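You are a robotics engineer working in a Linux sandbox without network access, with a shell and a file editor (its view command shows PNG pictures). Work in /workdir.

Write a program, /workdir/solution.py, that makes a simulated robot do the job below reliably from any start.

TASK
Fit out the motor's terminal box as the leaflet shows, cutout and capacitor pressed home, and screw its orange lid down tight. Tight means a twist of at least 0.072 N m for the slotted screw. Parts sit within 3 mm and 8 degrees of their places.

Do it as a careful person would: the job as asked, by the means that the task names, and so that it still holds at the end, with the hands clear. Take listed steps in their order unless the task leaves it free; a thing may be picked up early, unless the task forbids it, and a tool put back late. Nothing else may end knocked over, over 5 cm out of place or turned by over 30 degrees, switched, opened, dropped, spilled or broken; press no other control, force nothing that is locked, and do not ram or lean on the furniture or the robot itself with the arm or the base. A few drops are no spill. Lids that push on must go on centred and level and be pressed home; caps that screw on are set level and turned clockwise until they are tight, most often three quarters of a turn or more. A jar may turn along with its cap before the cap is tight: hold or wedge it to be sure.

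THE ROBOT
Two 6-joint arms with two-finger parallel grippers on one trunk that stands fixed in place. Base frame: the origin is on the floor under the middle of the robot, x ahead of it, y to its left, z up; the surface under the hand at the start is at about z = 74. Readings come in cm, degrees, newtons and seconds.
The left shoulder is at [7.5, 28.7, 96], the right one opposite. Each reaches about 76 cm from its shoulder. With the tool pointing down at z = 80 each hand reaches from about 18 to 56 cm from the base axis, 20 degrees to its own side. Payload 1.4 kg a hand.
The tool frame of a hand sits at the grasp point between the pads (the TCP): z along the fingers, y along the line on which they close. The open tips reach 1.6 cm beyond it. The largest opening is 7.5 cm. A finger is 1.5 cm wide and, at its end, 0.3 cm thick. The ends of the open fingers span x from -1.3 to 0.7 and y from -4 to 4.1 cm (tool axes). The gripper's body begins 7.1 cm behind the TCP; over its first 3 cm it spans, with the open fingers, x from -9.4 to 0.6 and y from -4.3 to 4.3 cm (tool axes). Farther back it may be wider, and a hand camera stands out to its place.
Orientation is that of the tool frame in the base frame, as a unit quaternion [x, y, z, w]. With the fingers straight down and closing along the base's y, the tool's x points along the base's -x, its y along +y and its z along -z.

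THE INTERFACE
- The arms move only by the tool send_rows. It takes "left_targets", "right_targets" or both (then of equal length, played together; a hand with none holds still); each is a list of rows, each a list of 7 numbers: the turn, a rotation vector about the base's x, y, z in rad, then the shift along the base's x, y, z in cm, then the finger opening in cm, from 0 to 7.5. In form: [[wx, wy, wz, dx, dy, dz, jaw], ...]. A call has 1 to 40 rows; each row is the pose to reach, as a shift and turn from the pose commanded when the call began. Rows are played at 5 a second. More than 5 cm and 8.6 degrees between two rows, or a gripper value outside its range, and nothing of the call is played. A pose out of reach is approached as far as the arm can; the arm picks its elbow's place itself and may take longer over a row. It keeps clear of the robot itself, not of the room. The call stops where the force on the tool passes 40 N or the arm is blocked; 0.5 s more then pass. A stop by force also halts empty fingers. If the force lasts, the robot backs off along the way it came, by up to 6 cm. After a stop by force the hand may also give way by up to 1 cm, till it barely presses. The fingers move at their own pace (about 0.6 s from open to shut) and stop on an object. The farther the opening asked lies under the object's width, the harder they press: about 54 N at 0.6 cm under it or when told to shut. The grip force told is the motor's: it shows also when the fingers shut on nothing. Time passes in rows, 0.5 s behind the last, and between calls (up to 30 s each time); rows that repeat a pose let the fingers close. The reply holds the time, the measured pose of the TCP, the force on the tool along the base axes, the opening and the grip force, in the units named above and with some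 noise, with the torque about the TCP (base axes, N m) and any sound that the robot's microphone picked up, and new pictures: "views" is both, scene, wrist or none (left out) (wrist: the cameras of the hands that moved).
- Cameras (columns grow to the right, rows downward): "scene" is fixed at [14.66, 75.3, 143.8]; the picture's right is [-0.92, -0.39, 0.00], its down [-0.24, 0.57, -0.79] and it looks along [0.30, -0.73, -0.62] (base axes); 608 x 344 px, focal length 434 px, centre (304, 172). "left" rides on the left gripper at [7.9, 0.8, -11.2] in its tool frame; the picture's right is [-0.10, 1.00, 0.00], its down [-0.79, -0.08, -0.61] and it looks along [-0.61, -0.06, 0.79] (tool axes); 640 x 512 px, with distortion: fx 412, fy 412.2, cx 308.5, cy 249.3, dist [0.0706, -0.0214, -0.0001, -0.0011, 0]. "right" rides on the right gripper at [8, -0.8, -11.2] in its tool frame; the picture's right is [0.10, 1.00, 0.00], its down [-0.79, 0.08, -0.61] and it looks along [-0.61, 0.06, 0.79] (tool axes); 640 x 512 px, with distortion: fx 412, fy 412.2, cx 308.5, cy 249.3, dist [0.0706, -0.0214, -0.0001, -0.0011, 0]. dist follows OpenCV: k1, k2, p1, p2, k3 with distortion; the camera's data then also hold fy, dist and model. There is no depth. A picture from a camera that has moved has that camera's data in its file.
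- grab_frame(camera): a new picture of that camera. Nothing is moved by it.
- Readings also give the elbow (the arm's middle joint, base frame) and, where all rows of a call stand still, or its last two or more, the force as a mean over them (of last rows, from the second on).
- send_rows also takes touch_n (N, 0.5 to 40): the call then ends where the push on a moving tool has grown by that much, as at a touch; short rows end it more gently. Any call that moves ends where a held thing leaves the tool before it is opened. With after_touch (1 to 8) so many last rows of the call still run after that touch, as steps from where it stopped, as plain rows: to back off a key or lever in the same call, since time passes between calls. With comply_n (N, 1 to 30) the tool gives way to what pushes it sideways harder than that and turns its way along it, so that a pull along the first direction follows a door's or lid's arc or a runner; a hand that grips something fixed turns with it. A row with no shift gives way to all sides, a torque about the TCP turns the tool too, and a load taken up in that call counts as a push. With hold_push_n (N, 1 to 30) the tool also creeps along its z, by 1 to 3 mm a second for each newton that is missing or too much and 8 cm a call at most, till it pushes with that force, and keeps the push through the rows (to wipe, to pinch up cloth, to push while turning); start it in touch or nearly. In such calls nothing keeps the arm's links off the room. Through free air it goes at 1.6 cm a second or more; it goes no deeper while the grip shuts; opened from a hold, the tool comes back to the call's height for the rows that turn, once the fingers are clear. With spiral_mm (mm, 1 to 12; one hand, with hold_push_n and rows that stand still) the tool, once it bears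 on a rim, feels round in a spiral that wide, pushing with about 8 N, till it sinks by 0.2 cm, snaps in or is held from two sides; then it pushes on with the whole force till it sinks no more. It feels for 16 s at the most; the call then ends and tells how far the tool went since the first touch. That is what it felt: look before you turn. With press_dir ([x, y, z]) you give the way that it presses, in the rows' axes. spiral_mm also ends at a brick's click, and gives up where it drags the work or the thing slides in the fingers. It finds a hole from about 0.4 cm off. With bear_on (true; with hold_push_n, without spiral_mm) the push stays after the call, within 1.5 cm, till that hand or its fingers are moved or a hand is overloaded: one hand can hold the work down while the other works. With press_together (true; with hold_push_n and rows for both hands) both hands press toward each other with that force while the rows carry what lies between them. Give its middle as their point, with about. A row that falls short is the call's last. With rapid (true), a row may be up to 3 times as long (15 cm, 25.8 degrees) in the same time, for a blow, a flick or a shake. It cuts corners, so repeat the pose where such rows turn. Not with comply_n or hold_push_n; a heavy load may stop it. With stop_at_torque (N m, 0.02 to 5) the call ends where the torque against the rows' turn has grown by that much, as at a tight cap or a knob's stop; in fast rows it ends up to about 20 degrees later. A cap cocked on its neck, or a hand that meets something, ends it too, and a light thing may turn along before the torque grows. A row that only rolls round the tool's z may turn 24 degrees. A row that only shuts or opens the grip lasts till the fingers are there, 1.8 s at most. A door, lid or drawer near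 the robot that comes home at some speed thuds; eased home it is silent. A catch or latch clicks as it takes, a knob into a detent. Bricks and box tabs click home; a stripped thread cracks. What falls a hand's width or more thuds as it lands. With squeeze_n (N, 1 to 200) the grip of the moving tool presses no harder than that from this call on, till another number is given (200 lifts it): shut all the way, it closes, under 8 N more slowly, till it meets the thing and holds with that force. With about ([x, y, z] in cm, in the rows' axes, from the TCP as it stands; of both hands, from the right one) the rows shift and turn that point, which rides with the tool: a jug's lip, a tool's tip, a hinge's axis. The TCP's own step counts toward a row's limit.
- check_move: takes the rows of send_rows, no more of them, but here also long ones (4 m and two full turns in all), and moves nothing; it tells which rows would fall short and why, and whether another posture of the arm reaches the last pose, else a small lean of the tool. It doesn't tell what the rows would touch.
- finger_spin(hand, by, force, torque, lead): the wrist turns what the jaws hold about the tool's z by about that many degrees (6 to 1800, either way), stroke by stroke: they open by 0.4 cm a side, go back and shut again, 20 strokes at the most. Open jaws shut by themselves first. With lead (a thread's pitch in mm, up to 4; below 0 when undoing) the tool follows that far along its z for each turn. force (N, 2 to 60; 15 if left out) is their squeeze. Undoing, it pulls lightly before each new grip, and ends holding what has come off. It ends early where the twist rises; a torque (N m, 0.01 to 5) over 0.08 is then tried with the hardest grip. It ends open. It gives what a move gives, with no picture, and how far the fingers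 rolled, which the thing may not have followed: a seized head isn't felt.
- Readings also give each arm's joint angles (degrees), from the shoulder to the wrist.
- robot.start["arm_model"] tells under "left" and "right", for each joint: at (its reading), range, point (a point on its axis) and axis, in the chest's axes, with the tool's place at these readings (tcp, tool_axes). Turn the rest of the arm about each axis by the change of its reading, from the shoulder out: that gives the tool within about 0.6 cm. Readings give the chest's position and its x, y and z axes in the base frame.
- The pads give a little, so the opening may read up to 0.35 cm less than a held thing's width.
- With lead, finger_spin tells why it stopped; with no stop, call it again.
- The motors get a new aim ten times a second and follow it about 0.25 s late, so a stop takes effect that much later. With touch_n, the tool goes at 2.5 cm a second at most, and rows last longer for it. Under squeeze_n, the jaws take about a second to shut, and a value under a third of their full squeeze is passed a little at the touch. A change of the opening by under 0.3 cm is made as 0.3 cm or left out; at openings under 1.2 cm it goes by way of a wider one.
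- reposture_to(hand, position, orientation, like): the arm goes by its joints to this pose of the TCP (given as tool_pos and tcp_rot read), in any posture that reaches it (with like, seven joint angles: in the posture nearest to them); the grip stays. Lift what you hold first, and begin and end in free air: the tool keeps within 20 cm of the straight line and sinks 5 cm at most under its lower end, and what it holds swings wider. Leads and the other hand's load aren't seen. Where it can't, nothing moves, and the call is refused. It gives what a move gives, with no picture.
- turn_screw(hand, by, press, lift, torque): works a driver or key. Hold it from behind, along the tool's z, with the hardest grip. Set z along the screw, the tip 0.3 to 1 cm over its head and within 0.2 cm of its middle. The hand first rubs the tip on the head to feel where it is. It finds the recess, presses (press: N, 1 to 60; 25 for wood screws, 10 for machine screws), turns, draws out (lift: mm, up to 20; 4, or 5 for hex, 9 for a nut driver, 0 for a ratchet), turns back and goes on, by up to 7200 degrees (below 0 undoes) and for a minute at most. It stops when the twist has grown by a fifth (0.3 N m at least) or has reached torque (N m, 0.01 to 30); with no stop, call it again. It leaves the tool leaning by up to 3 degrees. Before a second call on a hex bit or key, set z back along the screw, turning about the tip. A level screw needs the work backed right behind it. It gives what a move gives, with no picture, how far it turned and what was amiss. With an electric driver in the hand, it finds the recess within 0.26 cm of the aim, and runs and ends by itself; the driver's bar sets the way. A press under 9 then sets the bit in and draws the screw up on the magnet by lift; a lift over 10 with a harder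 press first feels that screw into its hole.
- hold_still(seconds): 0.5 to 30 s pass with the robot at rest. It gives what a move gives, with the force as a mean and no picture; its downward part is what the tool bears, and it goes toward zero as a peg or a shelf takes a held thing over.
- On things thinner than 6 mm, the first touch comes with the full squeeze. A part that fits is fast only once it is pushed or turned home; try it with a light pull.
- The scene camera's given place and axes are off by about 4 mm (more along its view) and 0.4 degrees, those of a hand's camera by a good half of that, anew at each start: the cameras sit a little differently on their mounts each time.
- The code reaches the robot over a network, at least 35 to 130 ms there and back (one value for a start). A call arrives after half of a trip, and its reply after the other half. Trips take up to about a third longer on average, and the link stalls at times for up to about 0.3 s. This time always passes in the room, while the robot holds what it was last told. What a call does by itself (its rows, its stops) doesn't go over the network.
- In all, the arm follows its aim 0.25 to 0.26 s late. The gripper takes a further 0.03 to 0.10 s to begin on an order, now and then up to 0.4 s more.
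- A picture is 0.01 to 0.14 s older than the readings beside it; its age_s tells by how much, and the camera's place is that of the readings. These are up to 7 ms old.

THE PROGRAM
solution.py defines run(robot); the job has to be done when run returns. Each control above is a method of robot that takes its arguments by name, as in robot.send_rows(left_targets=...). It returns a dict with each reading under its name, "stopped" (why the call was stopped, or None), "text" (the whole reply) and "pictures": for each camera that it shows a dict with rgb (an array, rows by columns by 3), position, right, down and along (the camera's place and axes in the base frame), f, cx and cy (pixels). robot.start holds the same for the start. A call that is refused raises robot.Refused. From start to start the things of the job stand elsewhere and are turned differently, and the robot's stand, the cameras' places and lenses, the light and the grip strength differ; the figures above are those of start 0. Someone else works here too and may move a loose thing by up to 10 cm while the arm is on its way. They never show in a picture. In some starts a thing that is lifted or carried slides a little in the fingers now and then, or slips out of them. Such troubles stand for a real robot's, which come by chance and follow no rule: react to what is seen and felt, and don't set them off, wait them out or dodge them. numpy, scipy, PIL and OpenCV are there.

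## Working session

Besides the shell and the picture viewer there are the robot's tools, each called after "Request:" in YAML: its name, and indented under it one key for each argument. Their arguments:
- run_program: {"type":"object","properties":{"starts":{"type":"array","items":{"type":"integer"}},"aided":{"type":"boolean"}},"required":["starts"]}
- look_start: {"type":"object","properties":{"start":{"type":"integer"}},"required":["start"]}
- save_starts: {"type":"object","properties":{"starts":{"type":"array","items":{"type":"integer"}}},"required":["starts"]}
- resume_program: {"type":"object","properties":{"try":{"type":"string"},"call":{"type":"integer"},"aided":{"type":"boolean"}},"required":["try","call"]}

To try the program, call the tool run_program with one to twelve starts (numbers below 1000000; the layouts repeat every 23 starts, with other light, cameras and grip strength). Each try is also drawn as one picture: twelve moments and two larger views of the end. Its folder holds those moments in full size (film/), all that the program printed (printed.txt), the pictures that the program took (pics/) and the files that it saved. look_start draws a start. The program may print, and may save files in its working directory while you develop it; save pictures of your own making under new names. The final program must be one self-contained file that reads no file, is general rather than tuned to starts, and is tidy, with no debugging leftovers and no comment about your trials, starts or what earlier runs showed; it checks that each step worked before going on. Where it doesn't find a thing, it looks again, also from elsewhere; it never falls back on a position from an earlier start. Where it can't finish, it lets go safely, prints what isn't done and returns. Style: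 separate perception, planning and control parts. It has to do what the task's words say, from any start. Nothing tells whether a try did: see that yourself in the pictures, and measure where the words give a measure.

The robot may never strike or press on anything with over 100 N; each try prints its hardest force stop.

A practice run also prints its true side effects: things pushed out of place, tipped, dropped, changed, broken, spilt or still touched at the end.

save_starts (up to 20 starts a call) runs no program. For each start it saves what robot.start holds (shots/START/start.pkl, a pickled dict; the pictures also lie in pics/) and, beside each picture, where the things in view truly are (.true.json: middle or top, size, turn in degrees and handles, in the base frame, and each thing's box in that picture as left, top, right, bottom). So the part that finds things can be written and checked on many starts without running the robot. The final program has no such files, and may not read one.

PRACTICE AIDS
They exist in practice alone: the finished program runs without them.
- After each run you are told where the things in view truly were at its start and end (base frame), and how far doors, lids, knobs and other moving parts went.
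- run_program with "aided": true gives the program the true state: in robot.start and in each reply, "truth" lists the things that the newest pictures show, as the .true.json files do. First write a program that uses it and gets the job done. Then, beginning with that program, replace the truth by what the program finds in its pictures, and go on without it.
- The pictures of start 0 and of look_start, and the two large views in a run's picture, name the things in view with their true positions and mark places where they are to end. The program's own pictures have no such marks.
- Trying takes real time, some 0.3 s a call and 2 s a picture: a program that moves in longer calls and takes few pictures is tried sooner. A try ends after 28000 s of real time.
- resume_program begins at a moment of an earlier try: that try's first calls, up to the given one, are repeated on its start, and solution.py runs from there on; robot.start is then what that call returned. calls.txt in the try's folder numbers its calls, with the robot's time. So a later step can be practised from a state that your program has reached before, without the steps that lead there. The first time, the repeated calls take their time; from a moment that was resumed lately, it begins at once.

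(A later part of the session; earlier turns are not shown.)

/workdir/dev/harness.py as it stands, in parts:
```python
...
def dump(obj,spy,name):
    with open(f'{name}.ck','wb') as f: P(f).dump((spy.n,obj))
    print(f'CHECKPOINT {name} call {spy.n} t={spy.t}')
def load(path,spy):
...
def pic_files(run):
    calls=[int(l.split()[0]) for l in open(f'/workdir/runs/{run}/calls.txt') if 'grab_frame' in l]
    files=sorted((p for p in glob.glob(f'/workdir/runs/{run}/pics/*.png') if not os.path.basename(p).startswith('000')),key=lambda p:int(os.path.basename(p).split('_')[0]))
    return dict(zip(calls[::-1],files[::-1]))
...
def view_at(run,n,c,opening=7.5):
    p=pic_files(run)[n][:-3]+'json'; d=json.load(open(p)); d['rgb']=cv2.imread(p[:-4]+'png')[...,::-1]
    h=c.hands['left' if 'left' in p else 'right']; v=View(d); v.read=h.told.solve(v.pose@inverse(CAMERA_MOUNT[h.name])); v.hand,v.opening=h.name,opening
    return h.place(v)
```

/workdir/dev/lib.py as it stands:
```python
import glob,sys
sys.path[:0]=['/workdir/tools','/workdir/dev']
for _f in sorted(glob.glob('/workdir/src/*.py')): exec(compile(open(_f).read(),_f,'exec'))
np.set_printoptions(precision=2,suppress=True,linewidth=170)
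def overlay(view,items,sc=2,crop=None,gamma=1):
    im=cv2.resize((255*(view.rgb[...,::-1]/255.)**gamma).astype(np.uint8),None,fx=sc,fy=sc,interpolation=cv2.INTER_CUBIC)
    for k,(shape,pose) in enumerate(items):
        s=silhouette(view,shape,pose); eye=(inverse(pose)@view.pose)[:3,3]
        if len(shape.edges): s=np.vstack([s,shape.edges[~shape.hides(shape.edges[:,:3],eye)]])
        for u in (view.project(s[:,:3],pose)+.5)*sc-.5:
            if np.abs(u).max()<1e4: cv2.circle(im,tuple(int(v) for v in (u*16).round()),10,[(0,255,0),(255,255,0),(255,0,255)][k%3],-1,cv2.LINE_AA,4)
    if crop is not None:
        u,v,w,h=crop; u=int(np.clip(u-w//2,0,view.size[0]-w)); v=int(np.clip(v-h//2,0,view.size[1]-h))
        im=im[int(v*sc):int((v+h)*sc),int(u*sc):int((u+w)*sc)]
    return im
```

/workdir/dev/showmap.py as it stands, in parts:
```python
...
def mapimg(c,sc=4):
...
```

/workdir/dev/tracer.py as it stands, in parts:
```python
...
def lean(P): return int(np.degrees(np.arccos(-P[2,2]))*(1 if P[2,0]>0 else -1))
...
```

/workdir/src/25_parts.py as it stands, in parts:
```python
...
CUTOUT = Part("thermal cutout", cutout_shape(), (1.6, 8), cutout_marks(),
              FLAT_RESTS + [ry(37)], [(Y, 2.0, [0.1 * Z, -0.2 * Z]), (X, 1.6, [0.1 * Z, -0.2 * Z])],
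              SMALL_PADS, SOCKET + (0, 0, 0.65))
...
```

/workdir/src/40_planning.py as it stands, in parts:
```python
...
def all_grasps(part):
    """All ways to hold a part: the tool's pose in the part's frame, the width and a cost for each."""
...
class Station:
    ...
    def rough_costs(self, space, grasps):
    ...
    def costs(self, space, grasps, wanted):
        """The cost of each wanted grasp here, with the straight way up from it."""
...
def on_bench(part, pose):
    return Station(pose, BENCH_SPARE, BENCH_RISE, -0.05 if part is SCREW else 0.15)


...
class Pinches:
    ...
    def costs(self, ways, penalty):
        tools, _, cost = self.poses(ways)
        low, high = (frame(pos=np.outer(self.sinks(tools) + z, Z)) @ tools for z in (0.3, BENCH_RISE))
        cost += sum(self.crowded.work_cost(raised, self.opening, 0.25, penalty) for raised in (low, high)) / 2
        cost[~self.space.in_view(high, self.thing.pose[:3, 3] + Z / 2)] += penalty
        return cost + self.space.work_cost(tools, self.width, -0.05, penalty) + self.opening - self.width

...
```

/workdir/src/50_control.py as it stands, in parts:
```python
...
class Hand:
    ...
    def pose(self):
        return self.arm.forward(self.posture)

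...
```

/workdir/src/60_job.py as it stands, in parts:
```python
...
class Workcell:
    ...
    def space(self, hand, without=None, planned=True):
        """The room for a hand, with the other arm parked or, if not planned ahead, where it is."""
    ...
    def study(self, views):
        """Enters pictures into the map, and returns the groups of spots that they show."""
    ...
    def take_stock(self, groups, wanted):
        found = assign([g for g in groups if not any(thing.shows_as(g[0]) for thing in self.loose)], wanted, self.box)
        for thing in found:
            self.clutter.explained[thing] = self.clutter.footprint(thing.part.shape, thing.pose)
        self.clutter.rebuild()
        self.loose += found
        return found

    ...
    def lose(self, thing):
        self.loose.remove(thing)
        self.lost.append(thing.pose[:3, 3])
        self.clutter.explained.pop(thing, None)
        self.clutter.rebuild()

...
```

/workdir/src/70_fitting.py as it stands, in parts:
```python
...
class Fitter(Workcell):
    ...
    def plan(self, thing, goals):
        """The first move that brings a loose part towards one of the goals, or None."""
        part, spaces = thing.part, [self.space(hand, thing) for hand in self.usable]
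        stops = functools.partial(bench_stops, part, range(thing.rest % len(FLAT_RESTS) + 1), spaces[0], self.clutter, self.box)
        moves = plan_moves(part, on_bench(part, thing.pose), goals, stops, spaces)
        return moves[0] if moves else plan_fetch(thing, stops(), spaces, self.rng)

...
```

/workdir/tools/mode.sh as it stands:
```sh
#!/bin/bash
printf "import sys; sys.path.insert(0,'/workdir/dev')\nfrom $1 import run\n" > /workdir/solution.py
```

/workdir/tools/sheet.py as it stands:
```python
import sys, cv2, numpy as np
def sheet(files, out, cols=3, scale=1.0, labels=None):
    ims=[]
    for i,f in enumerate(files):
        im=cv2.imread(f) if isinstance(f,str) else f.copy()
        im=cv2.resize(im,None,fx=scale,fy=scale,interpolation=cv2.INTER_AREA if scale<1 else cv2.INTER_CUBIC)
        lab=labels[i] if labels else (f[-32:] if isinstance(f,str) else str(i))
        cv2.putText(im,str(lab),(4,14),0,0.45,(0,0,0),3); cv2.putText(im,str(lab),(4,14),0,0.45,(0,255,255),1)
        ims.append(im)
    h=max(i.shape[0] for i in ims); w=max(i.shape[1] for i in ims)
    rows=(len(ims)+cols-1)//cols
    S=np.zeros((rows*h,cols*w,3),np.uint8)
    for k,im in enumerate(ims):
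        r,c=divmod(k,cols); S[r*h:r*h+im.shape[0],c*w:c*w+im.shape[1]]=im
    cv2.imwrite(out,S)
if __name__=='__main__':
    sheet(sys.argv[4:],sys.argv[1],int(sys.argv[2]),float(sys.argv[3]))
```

View /workdir/tmp/a.png

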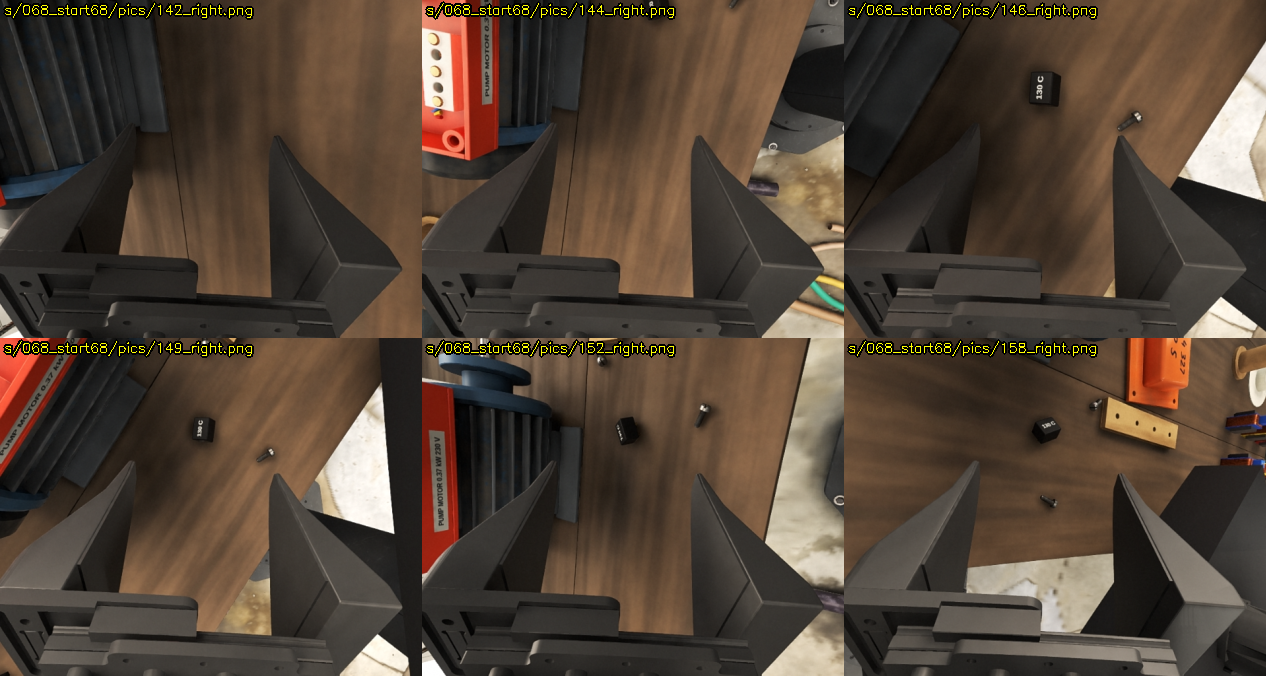

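```bash
cd /workdir && cp solution.py tmp/built_068.py && cat > dev/upto.py <<'E'
import full
def run(robot): full.run(robot,3)
E
tools/mode.sh upto; cat dev/harness.py dev/tracer.py dev/showmap.py
```

```text
import lib, pickle, io, os, time, json
from lib import *
class Spy:
    """wraps the robot: counts calls, logs replies, keeps the truth"""
    cap=6000
    def __init__(s,robot,n=0):
        s.r=robot; s.start=robot.start; s.n=n; s.log=[]; s.Refused=robot.Refused; s.truth=robot.start.get('truth'); s.t=robot.start.get('time',0); s.last=robot.start; s.tag=''; s.all={}
    def __getattr__(s,k):
        f=getattr(s.r,k)
        def call(**kw):
            if s.t>Spy.cap: raise TimeoutError(f'cap at {s.t}')
            r=f(**kw); s.n+=1
            if r.get('pictures') and 'truth' in r: s.truth=r['truth']; s.all.update({(t['name'],tuple(np.round(t['centre']))):t for t in s.truth})
            s.t=r.get('time',s.t); s.last=r
            extra=note(r)
            if extra and k!='grab_frame': print(f'  [{s.n} t={s.t}] {extra[:260]}')
            q={a:b for a,b in r.items() if a not in ('pictures','truth')}
            s.log.append((s.n,k,kw,q,s.tag))
            return r
        return call
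    def save(s): pickle.dump(s.log,open('spy.pkl','wb'))
    def true(s,name): return [t for t in s.truth or [] if name in t['name']]
def note(r):
    return ' | '.join(l for l in r['text'].split('\n') if l.strip() and not any(l.startswith(p) for p in ('time:','left_','right_','chest','stops so far','left joints','right joints')))
BYNAME={p.name:p for p in PARTS}
class P(pickle.Pickler):
    def persistent_id(s,o): return 'robot' if isinstance(o,Spy) else o.name if isinstance(o,Part) else None
def dump(obj,spy,name):
    with open(f'{name}.ck','wb') as f: P(f).dump((spy.n,obj))
    print(f'CHECKPOINT {name} call {spy.n} t={spy.t}')
def load(path,spy):
    class U(pickle.Unpickler):
        def persistent_load(s,i): return spy if i=='robot' else BYNAME[i]
    n,obj=U(open(path,'rb')).load()
    if spy: spy.n=n
    for k,v in dict(lid_slip=0.0,astray=False).items(): obj.__dict__.setdefault(k,v)
    cl=getattr(obj,'clutter',None)
    if cl is not None and 'known' in cl.__dict__: cl.explained={MOTOR: cl.__dict__.pop('known')}
    return obj
def spylog(run):
    L=pickle.load(open(f'/workdir/runs/{run}/spy.pkl','rb'))
    for e in L:
        for p in e[3].get('pictures',{}).values(): p['rgb']=cv2.imdecode(p['rgb'],1)
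    return L
def save_overlay(name,view,items,centre=None,size=200,sc=3):
    crop=None if centre is None else (*view.project(np.array([centre]))[0],size,size)
    cv2.imwrite(f'{name}.jpg',overlay(view,items,sc if crop else 1,crop,.65))
def true_box(spy):
    m=spy.true('motor')[0]; return frame(rz(m['yaw']+90),[*m['centre'][:2],88.6])@shift(0,.9,0)
def resume(robot,path):
    spy=Spy(robot); c=load(path,spy)
    for h in c.hands.values(): h.take(spy.start)
    return spy,c
def checkpoints():
    import glob,re
    out=[]
    for p in sorted(glob.glob('/workdir/runs/*/printed.txt')+glob.glob('/workdir/runs/*/log.txt'),reverse=True):
        if int(p.split('/')[-2][:3])>=53:
            for name,n,t in re.findall(r'CHECKPOINT (\S+) call (\d+) t=([\d.]+)',open(p).read()):
                if os.path.exists(os.path.dirname(p)+'/'+name+'.ck'): out.append((p.split('/')[-2],name,int(n),float(t)))
    return out
def surveyed(n):
    r=[c for c in checkpoints() if c[0].endswith(f'_start{n}') and c[1]=='survey'][0]; return load(f'/workdir/runs/{r[0]}/survey.ck',None)
def matching(robot):
    for r,name,n,t in sorted(checkpoints(),key=lambda c:abs(c[3]-robot.start['time']))[:6]:
        c=load(f'/workdir/runs/{r}/{name}.ck',None)
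        if all(np.allclose(h.reply[k+'_tool_pos'],robot.start[k+'_tool_pos'],atol=.4) for k,h in c.hands.items()): return f'/workdir/runs/{r}/{name}.ck'
SHAPES={'BOX':BOX,'CLOSED':closed_box(0.0),'WALLS':WALLS,'HEAD':HEAD,**{p.name+' shape':p.shape for p in PARTS}}
class Light(pickle.Pickler):
    def persistent_id(s,o):
        if isinstance(o,Part): return ('part',o.name)
        if isinstance(o,Shape): return next((('shape',k) for k,v in SHAPES.items() if v is o),None)
        if isinstance(o,View) and hasattr(o,'call'): return ('view',{k:v for k,v in o.__dict__.items() if k not in('rgb','blind')})
@functools.lru_cache(None)
def pic_files(run):
    calls=[int(l.split()[0]) for l in open(f'/workdir/runs/{run}/calls.txt') if 'grab_frame' in l]
    files=sorted((p for p in glob.glob(f'/workdir/runs/{run}/pics/*.png') if not os.path.basename(p).startswith('000')),key=lambda p:int(os.path.basename(p).split('_')[0]))
    return dict(zip(calls[::-1],files[::-1]))
def rebuild_view(run,d):
    v=View.__new__(View); v.__dict__.update(d); v.rgb=cv2.imread(pic_files(run)[v.call])[...,::-1].copy()
    v.blind=v.paint(finger_shape(v.opening,np.vstack([FINGER,FINGER_ROOT[1:]])),v.tool,3); v.blind[BODY_ROW:]=True
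    return v
def records(run,name,calls=None):
    """(call, args, truth) of the recorded perception calls"""
    class U(pickle.Unpickler):
        def persistent_load(s,i): return BYNAME[i[1]] if i[0]=='part' else SHAPES[i[1]] if i[0]=='shape' else rebuild_view(run,i[1])
    with open(f'/workdir/runs/{run}/records.pkl','rb') as f:
        while True:
            try: k,n,blob=pickle.load(f)
            except EOFError: return
            if k==name and (calls is None or n in calls): yield (n,*U(io.BytesIO(blob)).load())
def view_at(run,n,c,opening=7.5):
    p=pic_files(run)[n][:-3]+'json'; d=json.load(open(p)); d['rgb']=cv2.imread(p[:-4]+'png')[...,::-1]
    h=c.hands['left' if 'left' in p else 'right']; v=View(d); v.read=h.told.solve(v.pose@inverse(CAMERA_MOUNT[h.name])); v.hand,v.opening=h.name,opening
    return h.place(v)
from harness import *
import traceback
def tw(P): t=twist(P); return np.r_[np.degrees(t[:3]),t[3:]]
def lean(P): return int(np.degrees(np.arccos(-P[2,2]))*(1 if P[2,0]>0 else -1))
KEY={BLOCK:'block',CUTOUT:'cutout',CAPACITOR:'capac',GROMMET:'grommet',LID:'lid',SCREW:'slotted'}
S=type('S',(),{})(); S.pics=True; S.verbose=True
def truth(part):
    m=[t for t in S.c.truth if 'motor' in t['name']][0]; B=frame(rz(m['yaw']+90),[*m['centre'][:2],88.6])@shift(0,.9,0)
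    return [(*apply(inverse(B),[t['centre']])[0].round(1).tolist(),t['tilt'],wrap(t['yaw']-m['yaw'])) for t in S.spy.true(KEY[part]) if t['centre'][2]>80]
def after(owner,name,fn):
    f=getattr(owner,name)
    def g(*a,**k):
        r=f(*a,**k); fn(r,*a,**k); return r
    setattr(owner,name,g)
def keep(r,h): S.view=r
after(Hand,'look',keep)
def on_sight(r,A):
    v=S.view; f=fit_held(v,A.load.part,A.load.grip,A.site.screens())
    if S.verbose: print(f'  {S.spy.n} aim',getattr(S,'aim',0),'off',A.offset(),f'site {A.site.fit.share:.2f} part {f.share:.2f}',(inverse(v.tool)@f.pose)[[0,2],3],*truth(A.load.part)[-1:])
    if S.pics: save_overlay(f'{S.spy.n}_{KEY[A.load.part]}',v,[(A.site.shape,A.site.pose),(A.load.part.shape,v.tool@A.load.grip)],(v.tool@A.load.grip)[:3,3],200,2)
after(Approach,'sight',on_sight)
after(Doubt,'aim',lambda r,*a:setattr(S,'aim',r))
after(Hand,'bear',lambda r,h,p,pt,n,rows=2:S.verbose and rows==2 and print(f'  bear {n}',(h.pose-p)[:3,3],h.force))
def on_again(r,v,t):
    print(' again',None if r is None else tw(inverse(t.pose)@r)[2:])
    if S.pics: save_overlay(f'{S.spy.n}_pre',v,[(t.part.shape,t.pose if r is None else r)],t.pose[:3,3],200,2)
after(lib,'find_again',on_again)
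def on_pick(r,c,t,mv):
    print(f'picked {t.part.name} {mv.hand} w{mv.width} lean {lean(t.pose@mv.tool)}/{lean(mv.target.pose@mv.tool)} cost {mv.cost:.1f}',inverse(mv.tool)[:3,3],c.load.grip[:3,3],c.load.hand.opening)
    if S.pics: save_overlay(f'{S.spy.n}_held',S.view,[(t.part.shape,S.view.tool@c.load.grip)],(S.view.tool@c.load.grip)[:3,3],200,2)
after(Fitter,'pick',on_pick)
def revive(robot):
    if robot.start['time']<1: spy=Spy(robot); c=Job(spy); c.done=0
    else: spy,c=resume(robot,matching(robot)); c.__dict__.setdefault('done',1)
    for k,v in Job(spy).__dict__.items(): c.__dict__.setdefault(k,v)
    S.spy,S.c=spy,c
    return spy,c
def truth(part):
    m=[t for t in [*getattr(S.c,'truth',[]),*S.spy.all.values()] if 'motor' in t['name']][-1]; B=frame(rz(m['yaw']+90),[*m['centre'][:2],88.6])@shift(0,.9,0)
    return [(*apply(inverse(B),[t['centre']])[0].round(1).tolist(),t['tilt'],wrap(t['yaw']-m['yaw'])) for t in S.spy.true(KEY[part]) if t['centre'][2]>80]
_truth=truth
def truth(part):
    try: return _truth(part)
    except IndexError: return []
from harness import *
from sheet import sheet
def mapimg(c,sc=4):
    K=c.clutter; H=(K.field==0).sum(2); im=np.zeros(H.shape+(3,),np.uint8); im[K.top]=(90,110,130); im[K.bare>0]=(150,190,210)
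    im[H>0]=cv2.applyColorMap((H*9).astype(np.uint8),cv2.COLORMAP_JET)[H>0]; im[K.known]=im[K.known]//2+60
    im=cv2.resize(im[::-1,::-1],None,fx=sc,fy=sc,interpolation=cv2.INTER_NEAREST); n=len(H)
    px=lambda p:(int((n-.5-(p[1]-K.cells[0,0,1]))*sc),int((n-.5-(p[0]-K.cells[0,0,0]))*sc))
    for t in getattr(c,'truth',[]):
        r=cv2.boxPoints(((0,0),tuple(t['size'][:2]),t['yaw']))+t['centre'][:2]; cv2.polylines(im,[np.array([px(p) for p in r])],True,(255,255,255) if any(k in t['name'] for k in('leaflet','driver','motor')) else (0,0,0),1)
    for b in ARM_BASE.values(): cv2.circle(im,px(b),5,(0,255,0),-1)
    return im
if __name__=='__main__': sheet([mapimg(surveyed(s)) for s in eval(sys.argv[1])],'tmp/a.png',3)
```

Request:
run_program:
  starts: [68]
  aided: true

```text
start 68: the program ran to its end; ended at 356 s after 201 calls; force stops 0; side effects: none; picture: runs/069_start68/film.png
truly, at the start (base frame, cm): terminal block middle [43.9, -11.1, 74.7], turned -20.0 degrees; cable grommet middle [53.3, -11.6, 74.9], turned 101.0 degrees; hooded box lid middle [28.4, -50.5, 75.7], turned 144.0 degrees; thermal cutout middle [36.7, -26.1, 74.9], turned -82.0 degrees; run capacitor middle [59.0, -4.7, 75.5], turned -169.0 degrees; slotted screw middle [38.2, -58.8, 74.4], turned 141.0 degrees; slotted screw middle [24.7, -27.0, 74.3], turned 79.0 degrees; slotted screw middle [28.6, -38.2, 74.3], turned -151.0 degrees; slotted screw middle [46.5, -46.6, 74.4], turned 169.0 degrees; open pump motor middle [42.1, -36.3, 81.3], turned -135.0 degrees; cross screwdriver middle [15.7, -73.0, 84.8], turned -152.0 degrees; blue wound pole middle [8.6, -65.1, 76.8], turned -45.0 degrees
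truly, at the end (base frame, cm): terminal block middle [42.2, -32.0, 87.1], turned -135.0 degrees; cable grommet middle [53.3, -11.6, 74.9], turned 101.0 degrees; hooded box lid middle [28.4, -50.5, 75.7], turned 144.0 degrees; thermal cutout middle [38.7, -35.5, 87.5], turned 45.0 degrees; run capacitor middle [59.0, -4.7, 75.5], turned -169.0 degrees; slotted screw middle [38.2, -58.8, 74.4], turned 141.0 degrees; slotted screw middle [46.5, -46.6, 74.4], turned 169.0 degrees; cross screwdriver middle [15.7, -73.0, 84.8], turned -152.0 degrees; blue wound pole middle [3.6, -60.2, 76.8], turned -45.0 degrees; blue wound pole middle [8.6, -65.1, 76.8], turned -45.0 degrees; open pump motor middle [42.1, -36.3, 81.3], turned -135.0 degrees
0:147 1:247 2:351 cpu 42
0 []
```

```bash
cd /workdir; grep -E "PLAN|LOST|stock|picked|=====" runs/069_start68/log.txt | cut -c1-220; cat src/37_bench.py
```

```text
[0 t=0] ===== look over the bench
[69 t=147] stock [('utout', [36.0, -26.0]), ('screw', [24.0, -27.0]), ('screw', [47.0, -47.0]), ('block', [43.0, -11.0]), ('screw', [38.0, -59.0]), ('screw', [28.0, -38.0]), ('ommet', [53.0, -11.0]), ('lid', [28.0, -51.0
[69 t=147] ===== fit the terminal block
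[71 t=169] PLAN terminal block [ 43.41 -11.31] rest 0 score 1.03 right final lean 0 cost 5.1  true ([43.9, -11.1, 74.7], 0, -20.0)
picked terminal block right w3.8 lean 0/0 cost 5.1 [ 0.1 -0.   1.3] [ 0.19 -0.01  1.45] 3.71
[122 t=247] ===== fit the thermal cutout
[125 t=255] PLAN thermal cutout [ 36.32 -25.78] rest 0 score 0.89 right stop [ 42.45 -11.7 ] lean 25 cost 10.4  true ([36.7, -26.1, 74.9], 0, -82.0)
picked thermal cutout right w1.6 lean 25/25 cost 10.4 [-0.19 -0.    0.84] [-0.22  0.02  1.05] 1.51
[143 t=277] PLAN thermal cutout [ 42.38 -11.48] rest 0 score 1.00 right final lean 0 cost 5.3  true ([42.9, -11.9, 75.0], 0, -60.0)
picked thermal cutout right w1.6 lean 0/0 cost 5.3 [ 0.   -0.    1.15] [-0.15 -0.01  1.52] 1.51


# ======================================================================================
# Perception: the bench's wood, what stands on it, and which part lies where.
# ======================================================================================

TALLEST = 27
LEAFLET_WIDTH, LEAFLET_SLOPE = 42, 1.9


def hues(image):
    """How warm, how green and how bright each pixel is."""
    red, green, blue = np.moveaxis(image, -1, 0)
    total = red + blue + 4
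    return np.stack([(red - blue) / total, (2 * green - red - blue) / total, (red + green + blue) / 3 + 1], -1)


def wood_colour(views, box):
    """The bench's warmth and greenness in these pictures, taken from a ring around the motor."""
    ring = np.vstack([circle(*box[:2, 3], TABLE_Z, radius, 90)[:, :3] for radius in (11, 15, 19)])
    seen = [hues(view.lookup(view.image, view.project(ring[in_sight(view, view.pose, ring, box)]))) for view in views]
    return np.median(np.vstack(seen), 0)[:2]


def ramp(values, low, high):
    return np.clip((values - low) / (high - low), 0, 1).astype(np.float32)


def convex_outline(mask, share):
    """The convex hull of those pieces of a mask that have at least this share of the largest one's size."""
    _, labels, stats, _ = cv2.connectedComponentsWithStats(mask.astype(np.uint8))
    sizes = stats[:, cv2.CC_STAT_AREA] * (np.arange(len(stats)) > 0)
    hull = np.zeros(mask.shape, np.uint8)
    if sizes.max() > 0:
        fill_hull(hull, np.argwhere((sizes >= share * sizes.max())[labels])[:, ::-1])
    return hull > 0


class Tones:
    """A picture against the wood around each pixel: its warmth, its light, and maps of grey, brass and wood."""

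    def __init__(self, view):
        warm, green, light = np.moveaxis(hues(view.image), -1, 0)
        warm = warm / view.wood[0]
        alike = (np.abs(green - view.wood[1]) < 0.04) & (warm > 0.55) & (warm < 1.25) & ~view.blind
        typical = alike & (np.abs(warm - 1) < 0.12)
        level = np.median(light[typical]) if typical.sum() > 500 else np.median(light)
        weight = grown(alike & (light < 2.2 * level) & (light > 0.3 * level), -2).astype(np.float32)

        def blurred(image):
            small = cv2.resize(image.astype(np.float32), None, fx=0.125, fy=0.125, interpolation=cv2.INTER_AREA)
            return cv2.resize(cv2.GaussianBlur(small, (0, 0), 2.5), image.shape[::-1])

        share = blurred(weight) + 0.01
        self.warm = (warm * share / (blurred(weight * warm) + 0.01)).astype(np.float32)
        self.light = (light * share / (blurred(weight * light) + 0.01 * level)).astype(np.float32)
        seam = 2 * int(0.08 * view.focal[0] / max(view.pose[2, 3] - TABLE_Z, 10) + 0.6) + 1
        seamless = cv2.morphologyEx(self.light, cv2.MORPH_CLOSE, np.ones((seam, seam)))
        self.grey = np.maximum(ramp(self.warm, 0.9, 0.5) * ramp(self.warm, -1.6, -1.0), ramp(seamless, 0.47, 0.27))
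        self.brass = ramp(self.warm, 1.1, 1.35) * ramp(self.light, 0.35, 0.6)
        wood = alike & (np.abs(self.warm - 1) < 0.22) & (self.light > 0.4) & (self.light < 1.6)
        self.wood = cv2.medianBlur(wood.astype(np.uint8), 5) > 0
        self.beyond = ~grown(convex_outline(self.wood, 0.15), -2)


@functools.lru_cache(maxsize=6)
def tones(view):
    return Tones(view)


class Clutter:
    """A map of the bench: where bare wood was seen, and how high unknown things may stand everywhere else."""

    def __init__(self, box, radius=62):
        self.steps = np.stack(np.meshgrid(*[np.arange(-radius, radius + 1)] * 2, 0, indexing="ij"), -1)[:, :, 0]
        self.pose, self.extent = shift(*box[:2, 3], TABLE_Z), np.array([radius, radius, TALLEST])
        self.cells = apply(self.pose, self.steps)
        self.free = np.zeros((TALLEST, *self.cells.shape[:2]), bool)
        self.bare, self.leaflet, self.slack = self.free[0].copy(), None, 0.0
        self.explained = {MOTOR: self.footprint(MOTOR, box, 3), PLATFORM: self.footprint(PLATFORM, np.eye(4), 1)}

    @property
    def known(self):
        """The places of the things that are known by themselves, and therefore left off the map."""
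        return np.any(list(self.explained.values()), 0)

    def carve(self, view):
        """Marks the places as free beyond which the picture shows wood."""
        inner = cv2.distanceTransform(np.pad(tones(view).wood, 1).astype(np.uint8), cv2.DIST_L2, 3)[1:-1, 1:-1]
        for level, free in enumerate(self.free):
            wanted = ~free & ~self.bare
            local = apply(inverse(view.pose), self.cells[wanted] + level * Z)
            pixels, depth = view.lens(local), local[:, 2]
            room = view.lookup(inner, pixels) * view.inside(pixels) * depth / view.focal[0]
            free[wanted] = (room > 0.25 + 0.012 * depth) & (depth > 3) & (depth < 75)
            self.bare = self.free[0].copy()

    def footprint(self, shape, pose, margin=2):
        mask = np.zeros(self.bare.shape, np.uint8)
        fill_hull(mask, (apply(pose, shape.points) - self.cells[0, 0])[:, 1::-1])
        return grown(mask, margin)

    def find_leaflet(self):
        """The pose of the leaflet's straight foot, which has bare wood before it and none behind; or None."""
        empty = (grown(grown(self.bare, 1), -1) | self.known | ~self.top).astype(np.float32)
        kernel = np.repeat(np.r_[[0.5] * 2, [-1.0] * 6][:, None], LEAFLET_WIDTH - 3, 1) / (LEAFLET_WIDTH - 3)
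        middle, options = len(empty) // 2, [(0.5, None)]
        for turn in rz(heading(self.pose[:2, 3]) + np.arange(-60, 60, 1.5)):
            turned = ndimage.map_coordinates(empty, np.moveaxis(self.steps @ turn.T + middle, -1, 0)[:2], order=1, cval=1)
            score = cv2.filter2D(turned, -1, kernel, anchor=(kernel.shape[1] // 2, 2))
            _, merit, _, (aside, back) = cv2.minMaxLoc(score[middle + 8 : middle + 40, middle - 30 : middle + 30])
            options.append((merit, self.pose @ frame(turn) @ shift(back + 8, aside - 30)))
        return max(options, key=first)[1]

    def rebuild(self):
        """Works out the bench's outline and the distances to the clutter. A thin shaft may have been carved
        away, so whatever is not low counts up to where a long stretch was seen to be free."""
        self.top = convex_outline(grown(grown(self.bare, -1), 1), 1.0)
        stretches = np.array([self.free[level : level + 8].all(0) for level in range(TALLEST - 8)])
        low, high = (np.where(free.any(0), free.argmax(0), TALLEST) for free in (self.free, stretches))
        height = np.where(grown(self.top, -1) & ~self.known, np.where(low > 5, high, low), 0)
        tall = grown(grown(height > 13, -1), 2)
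        height = np.where(tall, TALLEST, np.where(height > 1, np.clip(np.where(height > 13, low, height) - 2, 2, 11), 0))
        self.leaflet = self.find_leaflet() if self.leaflet is None else self.leaflet
        if self.leaflet is not None:
            back, aside, _ = np.moveaxis(apply(inverse(self.leaflet), self.cells), -1, 0)
            card, beside = np.clip(LEAFLET_SLOPE * (back + 1.5), 2, TALLEST), np.abs(aside) - LEAFLET_WIDTH / 2
            height = np.where((back > -2) & (beside < 3), np.minimum(height, card), height)
            height = np.where((back > 0) & (back < 20) & (beside < 0), card, height)
        self.field = ndimage.distance_transform_edt(np.arange(TALLEST + 12) >= height[..., None]).astype(np.float32)

    def distance(self, points):
        return ndimage.map_coordinates(self.field, (points - self.cells[0, 0]).T, order=1, mode="nearest") + self.slack

    def cell(self, places):
        return tuple(np.clip(np.round(places - self.cells[0, 0])[..., :2], 0, len(self.bare) - 1).astype(int).T)

    def on_top(self, place):
        return grown(self.top, 2)[self.cell(place)]

    def inland(self, places):
        """How far places are from the bench's edge."""
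        return ndimage.distance_transform_edt(self.top)[self.cell(places)]

    def bare_around(self, places, radius):
        return grown(grown(grown(self.bare, 1), -1) | (self.known & self.top), -radius)[self.cell(places)]


class Spot:
    """A patch in one picture that might be a part: its place on the bench and its area in square cm."""

    def __init__(self, view, place, area, clearness):
        self.view, self.place, self.area, self.clearness = view, place, area, clearness


def off_bench(view, box):
    """The pixels that show the hand, the motor or what is beyond the bench."""
    ahead = apply(inverse(view.pose), [box[:3, 3] - 7 * Z])[0, 2] > 0
    return view.blind | tones(view).beyond | (view.paint(MOTOR, box, 4) & ahead)


def find_spots(view, box):
    """The grey or orange patches of a picture that have wood around them."""
    tone, hidden, spots = tones(view), off_bench(view, box), []
    for region, level, areas in ((tone.grey, 0.6, (0.25, 30)), (redness(view), 1.5, (35, 260))):
        count, labels, stats, centres = cv2.connectedComponentsWithStats(((region > 0.5) & ~hidden).astype(np.uint8))
        places = view.on_level(centres, TABLE_Z + level)
        distances = np.linalg.norm(places - view.pose[:3, 3], axis=1)
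        depths = np.maximum(apply(inverse(view.pose), places)[:, 2], 1)
        area = stats[:, cv2.CC_STAT_AREA] * depths**3 / distances / view.focal.prod()
        for label in np.flatnonzero((area > areas[0]) & (area < areas[1]) & (distances < 65)):
            width = int(0.5 * view.focal[0] / distances[label]) + 1
            patch = np.pad(labels == label, 2 * width)
            ring = grown(patch, 2 * width) & ~grown(patch, width)
            seen = np.pad(~hidden, 2 * width)[ring]
            wood = np.pad(tone.wood & ~hidden, 2 * width)[ring]
            if label and seen.mean() > 0.3 and wood.sum() > 0.5 * seen.sum():
                spots.append(Spot(view, places[label], area[label], wood.mean() * wood.sum() / seen.sum() * 30 / (15 + distances[label])))
    return spots


def group_spots(spots):
    """Lists of the spots that show one and the same thing, the clearest first."""
    groups = []
    for spot in sorted(spots, key=lambda s: -s.clearness):
        apart = [np.linalg.norm((g[0].place - spot.place)[:2]) - 0.45 * np.sqrt(g[0].area) for g in groups]
        apart = [a + 9 * ((g[0].area > 32) != (spot.area > 32)) for a, g in zip(apart, groups)]
        if apart and min(apart) < 1.1:
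            groups[int(np.argmin(apart))].append(spot)
        else:
            groups.append([spot])
    return groups


def marks_score(view, part, pose):
    """How well the picture's colours agree with the part's white, black and brass faces, from -1 to 1."""
    if not part.marks:
        return 0.6
    points, normals, colours = (np.array(column) for column in zip(*part.marks))
    eye = (inverse(pose) @ view.pose)[:3, 3]
    facing = np.sum(unit(eye - points) * normals, 1)
    pixels = view.project(points, pose)
    weight = np.clip(2.5 * facing - 0.8, 0, 1) * view.sees(pixels) * ~part.shape.hides(points, eye, 0.06)
    around = pixels[:, None] + np.vstack([np.zeros(2), CORNERS]) * 0.1 * view.focal[0] / np.linalg.norm(eye)
    light = ramp(sample(tones(view).light, around).max(1), 0.75, 1.15)
    warm = ramp(sample(tones(view).warm, around).max(1), 0.45, 0.8)
    brass = sample(tones(view).brass, around).max(1)
    shades = {"white": light * (1 - warm), "black": (1 - light) * (1 - brass), "brass": np.maximum(brass, light * warm)}
    agree = np.select([colours == name for name in shades], list(shades.values()))
    return np.sum(weight * (2 * agree - 1)) / (weight.sum() + 0.5)


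def part_region(view, part):
    if part is LID:
        return redness(view)
    return np.maximum(tones(view).grey, tones(view).brass) if part is CUTOUT else tones(view).grey


def rough_matches(view, part, poses, reach, hidden):
    """A score for each pose of a resting part, and the pose moved by up to reach cm to where it matches best."""
    vote = np.where(hidden, 0, 2 * part_region(view, part) - 1).astype(np.float32)
    pixels = int(reach * view.focal[0] / np.linalg.norm(poses[0][:3, 3] - view.pose[:3, 3])) + 1
    matches = [cover_score(view, part.shape, pose, vote, pixels) for pose in poses]
    return np.array([score + 0.25 * marks_score(view, part, pose) for score, pose in matches]), [m[1] for m in matches]


def refine_resting(view, part, pose, hidden):
    """The exact fit of a resting part from a rough pose."""
    prior = turned_belief(pose[:3, :3], (0.5, 0.5, 15), (1, 1, 0.2))
    fit = fit_shape(view, part.shape, pose, prior, (6, 4, 3), part_region(view, part), hidden)
    return fit_shape(view, part.shape, fit.pose, prior, (3, 2, 2), None, hidden, pose)


class Thing:
    """A part as it lies on the bench; the lead is that of its score over any other way to lie."""

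    def __init__(self, part, rest, pose, score=1.0, lead=1.0):
        self.part, self.rest, self.score, self.lead = part, rest, score, lead
        self.pose = part.resting(rest, pose[:3, 3], heading((pose @ inverse(part.rests[rest]))[:3, 0]))

    def on_box(self):
        return self.pose[2, 3] > RIM_Z - BOX_HEIGHT

    def shows_as(self, spot):
        near = np.linalg.norm((spot.place - self.pose[:3, 3])[:2]) < 1.6 + self.part.radius / 3
        return near and self.part.areas[0] < spot.area < self.part.areas[1]


def wood_around(view, part, pose, hidden):
    """The share of bare wood in a ring around a part's outline."""
    scale = view.focal[0] / np.linalg.norm(pose[:3, 3] - view.pose[:3, 3])
    ring = view.paint(part.shape, pose, int(0.8 * scale)) & ~view.paint(part.shape, pose, int(0.35 * scale)) & ~hidden
    return tones(view).wood[ring].sum() / (ring.sum() + 1.0)


def recognise(spots, part, box):
    """The part's best match to some spots of one thing, judged by all of them and fitted to the first."""
    ways = [(rest, yaw) for rest in range(len(part.rests)) for yaw in range(0, part.yaw_range(rest), 12)]
    scores, matches = np.array([-0.04 * (rest > 0) for rest, _ in ways]), []
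    for spot in spots:
        place = spot.view.on_level(spot.view.project([spot.place]), part.rests[0][2, 3])[0]
        hidden = off_bench(spot.view, box)
        poses = [part.resting(rest, place, yaw) for rest, yaw in ways]
        score, moved = rough_matches(spot.view, part, poses, 0.3 + part.radius / 3, hidden)
        scores += spot.clearness * score / sum(s.clearness for s in spots)
        matches.append((moved, hidden))
    best = int(scores.argmax())
    rest, yaw = ways[best]
    rivals = [s for s, (r, y) in zip(scores, ways) if r != rest or abs(wrap(y - yaw, part.yaw_range(r))) > 40]
    pose = refine_resting(spots[0].view, part, matches[0][0][best], matches[0][1]).pose
    alone = ramp(wood_around(spots[0].view, part, pose, matches[0][1]), 0.1, 0.5)
    return Thing(part, rest, pose, alone * scores[best], scores[best] - max(rivals))


def assign(groups, wanted, box):
    """The things that these groups of spots most likely are, as many of the wanted parts as can be found."""
    groups = [group for group in groups if group[0].clearness > 0.17]
    merit, things = np.zeros((len(groups), len(wanted))), {}
    for row, group in enumerate(groups):
        support = min(1.0, 2 * sum(spot.clearness for spot in group)) ** 0.5
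        for part in set(wanted):
            if part.areas[0] < group[0].area < part.areas[1]:
                things[row, part] = recognise(group[:4], part, box)
                merit[row, [w is part for w in wanted]] = max(support * things[row, part].score - 0.45, 0)
    return [things[row, wanted[k]] for row, k in zip(*linear_sum_assignment(-merit)) if merit[row, k] > 0]


def stands_out(view, part, pose):
    """How much a part's outline sets off its colour from the surroundings, and how sharp it is; each up to 1."""
    inner, outer = view.paint(part.shape, pose), view.paint(part.shape, pose, 5)
    inside, ring = (part_region(view, part)[mask & ~view.blind] for mask in (inner, outer & ~inner))
    pixels, normals = pixels_and_normals(view, silhouette(view, part.shape, pose), pose)
    sharp = ramp(find_edges(view.image, pixels, normals, 1.5)[1], 4, 30)[view.sees(pixels)]
    return inside.sum() / (len(inside) + 9) - ring.sum() / (len(ring) + 1), sharp.sum() / (len(sharp) + 4)


def refit_resting(view, part, pose, prior, reach):
    """The best of several fits of a part near a pose on the bench, by its edges or by its colour; None if none
    matches. Bare metal may show only one of the two."""
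    shifted = best_shift(view, part.shape, pose, reach)
    shifted[:3, 3] = view.on_level(view.project(shifted[None, :3, 3]), pose[2, 3])[0]
    covering = rough_matches(view, part, [pose], reach, view.blind)[1][0]
    fits = [fit_shape(view, part.shape, start, prior, (5, 3, 2, 2), anchor=pose) for start in (pose, shifted, covering)]
    if part is SCREW:
        fits.append(fit_shape(view, part.shape, covering, prior, (4, 3, 2), part_region(view, part), anchor=pose))
    scores = [fit.share / 2 + sum(stands_out(view, part, fit.pose)) - 0.2 if part is SCREW else fit.share for fit in fits]
    return fits[int(np.argmax(scores))].pose if max(scores) > 0.55 else None


def find_again(view, thing):
    """The exact pose of a thing in a close picture that should show it; None if it is not there."""
    prior = turned_belief(thing.pose[:3, :3], (0.5, 0.5, 8), (0.6, 0.6, 0.4))
    seen = refit_resting(view, thing.part, thing.pose, prior, 1.4)
    if seen is None or angle_between(seen, thing.pose) > 15:
        return None
    return frame(Thing(thing.part, thing.rest, seen).pose[:3, :3], seen[:3, 3])


def find_at_fingertips(view, thing):
    """The pose of a thing on the bench in a picture taken with the fingertips resting on that. Where it doesn't
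    stand out, it is taken to be on the line of sight to where it was last seen."""
    level = lowest_point(view.tool, view.opening) - 0.055
    height = thing.part.rests[thing.rest][2, 3] + level - TABLE_Z
    start = frame(thing.pose[:3, :3], view.on_level(view.project(thing.pose[None, :3, 3]), height)[0])
    seen = refit_resting(view, thing.part, start, turned_belief(start[:3, :3], (0.3, 0.3, 4), (0.4, 0.4, 0.005)), 1.2)
    return start if seen is None else seen


@functools.lru_cache(maxsize=2)
def bare_metal(view):
    return np.minimum(tones(view).grey, 1 - redness(view))


def fit_screw(view, shape, start, prior, reaches, **options):
    """The fit of a screw or of its head, whose share also counts how much of the head shows bare metal."""
    fit = fit_shape(view, shape, start, prior, reaches, **options)
    head = view.paint(HEAD, fit.pose) & ~view.blind
    fit.share = (fit.share + min(bare_metal(view)[head].sum() / (0.7 * head.sum() + 1), 1)) / 2
    return fit


def find_seated(view, part, pose, screens):
    """The pose of a part that should be at a pose, if the picture shows it there or close by; else None."""
    fitter = fit_screw if part is SCREW else fit_shape
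    starts = [pose, best_shift(view, part.shape, pose, 0.8, screens)]
    fits = [fitter(view, part.shape, s, belief(4, 0.3), (5, 3, 2, 2), anchor=pose, screens=screens) for s in starts]
    fit = max(fits, key=lambda f: f.share)
    return fit.pose if fit.share > 0.55 else None


def track_box(view, shape, known, prior, screens, wide):
    """The fit of the open or closed box near a known pose. Long edges can hold a fit that is off along them, so
    it is also tried from beside; a poor one, or a wide search, from farther off and turned."""

    def best_from(starts):
        return max((fit_shape(view, shape, s, prior, (7, 5, 3, 2, 2), screens=screens) for s in starts), key=lambda f: f.share)

    fit = best_from([known, best_shift(view, shape, known, 1.2, screens)])
    if fit.share < 0.88:
        beside = best_from(fit.pose @ shift(*step * way) for step in (-0.7, -0.35, 0.35, 0.7) for way in (X, Y))
        fit = beside if beside.share > fit.share + 0.03 else fit
    if fit.share < (0.8 if wide else 0.7):
        turns, reach = (np.arange(-30, 31, 3), 11) if wide else (np.arange(-7.5, 8, 2.5), 2)
        pushed = best_from(best_shift(view, shape, known @ frame(rz(turn)), reach, screens) for turn in turns)
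        fit = pushed if pushed.share > max(fit.share + 0.12, 0.66) and pushed.count > 60 else fit
    return fit


def lid_on_box(view, box):
    """The lid's pose in the box's frame, from a picture that shows a wall under it; None if it shows none."""
    starts = [best_shift(view, LID.shape, box @ frame(tilt), 1.2) for tilt in (np.eye(3), rx(3), rx(-3), ry(3), ry(-3))]
    lid = max((fit_shape(view, LID.shape, s, belief(3, 0.7), (8, 5, 3, 2, 2)) for s in starts), key=lambda f: f.share)
    under, screens = frame(box[:3, :3], lid.pose[:3, 3]), [(LID.shape, lid.pose)]
    starts = [under, best_shift(view, WALLS, under, 0.8, screens)]
    fits = [fit_shape(view, WALLS, s, belief(0.6, (0.15, 0.4, 0.3)), (5, 3, 2, 2), anchor=under, screens=screens) for s in starts]
    walls = max(fits, key=lambda f: f.share)
    clear = min(lid.share, walls.share) > 0.78 and walls.information[4, 4] > 0.03**-2
    return inverse(walls.pose) @ lid.pose if clear else None


def head_height(view, hole, screens):
    """How high a screw's head stands over its hole; None if the picture shows none."""
    prior = belief(0.3, (0.05, 0.05, 0.2))
    fits = [fit_screw(view, HEAD, hole @ shift(z=z), prior, (4, 3, 2, 2), screens=screens) for z in (0.0, 0.2, 0.4, 0.6)]
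    fit = max(fits, key=lambda f: f.share)
    return (inverse(hole) @ fit.pose)[2, 3] if fit.share > 0.7 else None


def fit_held_screw(view, grip, along_sight, screens):
    """A screw is too small for its distance or its lean to be measured: it is only moved across the line of sight."""
    prior = turned_belief(along_sight.T @ grip[:3, :3], (0.5, 0.03, 0.5), (0.15, 0.04, 0.01))
    starts = [view.tool @ shift(*along_sight @ (x, 0, 0)) @ grip for x in (0, -0.25, 0.25, -0.5, 0.5, -0.75, 0.75)]
    starts += [fit_shape(view, SCREW.shape, s, prior, (5, 3, 2), bare_metal(view), screens=screens).pose for s in starts[:3]]
    fits = [fit_screw(view, SCREW.shape, start, prior, (3, 2, 2), screens=screens) for start in starts]
    most, known = max(fit.count for fit in fits) + 1, starts[0][:3, 3]
    return max(fits, key=lambda fit: fit.share + 0.4 * fit.count / most - 0.4 * np.linalg.norm(fit.pose[:3, 3] - known))


def fit_held(view, part, grip, screens=()):
    """The fit of a part in the fingers. Where it no longer matches the known grip, it has slid or turned. Its size
    in the picture tells how far away it is."""
    along_sight = ry(heading((grip - inverse(view.tool) @ view.pose)[[2, 0], 3]))
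    if part is SCREW:
        return fit_held_screw(view, grip, along_sight, screens)
    prior = turned_belief(along_sight.T @ grip[:3, :3], 0.5, (0.15, 0.04, 0.15))
    fits = [fit_shape(view, part.shape, view.tool @ grip, prior, (4, 3, 2, 2), screens=screens)]
    if fits[0].share < 0.8:
        prior = turned_belief(along_sight.T @ grip[:3, :3], (1.5, 8, 1.5), (0.3, 0.04, 0.3))
        slides = [along_sight @ (x, 0, z) for x in (-0.4, 0, 0.4) for z in ((0, 0.4, 0.8) if part is LID else (0,))]
        slides += [-drop * view.tool[2, :3] * (1, 0, 1) for drop in (0.5, 1.0, 1.5, 2.0) if drop < part.radius / 2]
        turned = [frame(ry(turn)) @ shift(z=-1) @ grip for turn in ((-30, -15, 15, 30) if part is LID else (-15, 15))]
        for start in [shift(*slide) @ grip for slide in slides] + [shift(z=1) @ t for t in turned]:
            fits.append(fit_shape(view, part.shape, view.tool @ start, prior, (10, 7, 4, 3, 2, 2), screens=screens))
    return max(fits, key=lambda fit: fit.share + 0.1 * (fit is fits[0]))
```

```bash
cd /workdir/dev && cat > t13.py <<'E'
from harness import *
from tracer import lean
c=load('/workdir/runs/069_start68/s1.ck',None)
run='068_start68'
print({k:os.path.basename(v) for k,v in pic_files(run).items() if k>105})
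V=[view_at(run,n,c) for n in (114,116,118,120)]
old=[t for t in c.loose if t.part is CUTOUT][0]; print(old.pose[:3,3])
g=c.study(V[:2]); c.lose(old)
g=c.study(V[2:3]); print([(x[0].place,x[0].area) for x in g])
f=c.take_stock(g,[CUTOUT]); th=f[0]; print(th.rest,th.pose[:3,3],th.score,th.lead)
c.study(V[3:])
goals=c.goals(CUTOUT,CUTOUT.seats)
for sl in (0,1.5):
    c.clutter.slack=sl
    t=time.time(); mv=c.plan(th,goals); print(sl,mv and (mv.hand,mv.cost,mv.final,mv.askew,lean(th.pose@mv.tool)),time.time()-t)
pickle.dump(0,open('/tmp/x','wb'))
for h in c.usable:
    sp=c.space(h,th); G=all_grasps(CUTOUT); st=on_bench(CUTOUT,th.pose)
    print(h.name,np.isfinite(st.rough_costs(sp,G)).sum(),np.isfinite(st.costs(sp,G,True)).sum())
import showmap
cv2.imwrite('/workdir/tmp/a.png',showmap.mapimg(c,7))
E
python t13.py
```

```text
{128: '158_right.png', 126: '155_right.png', 124: '152_right.png', 122: '149_right.png', 120: '146_right.png', 118: '144_right.png', 116: '142_right.png', 114: '140_right.png', 111: '136_right.png'}
[ 36.41 -26.18  75.25]
[(array([ 29.98, -30.16,  74.6 ]), np.float64(2.710489513235793)), (array([ 24.81, -26.69,  74.6 ]), np.float64(0.25119530447926186))]
4 [ 29.91 -30.31  75.06] 0.6654379412106105 0.0018607689210972111
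0 ('right', np.float64(10.215024952441565), False, False, -2) 3.2292640209198
1.5 ('right', np.float64(6.575797704897772), True, False, 22) 0.3925666809082031
left 24 5
right 348 86
```

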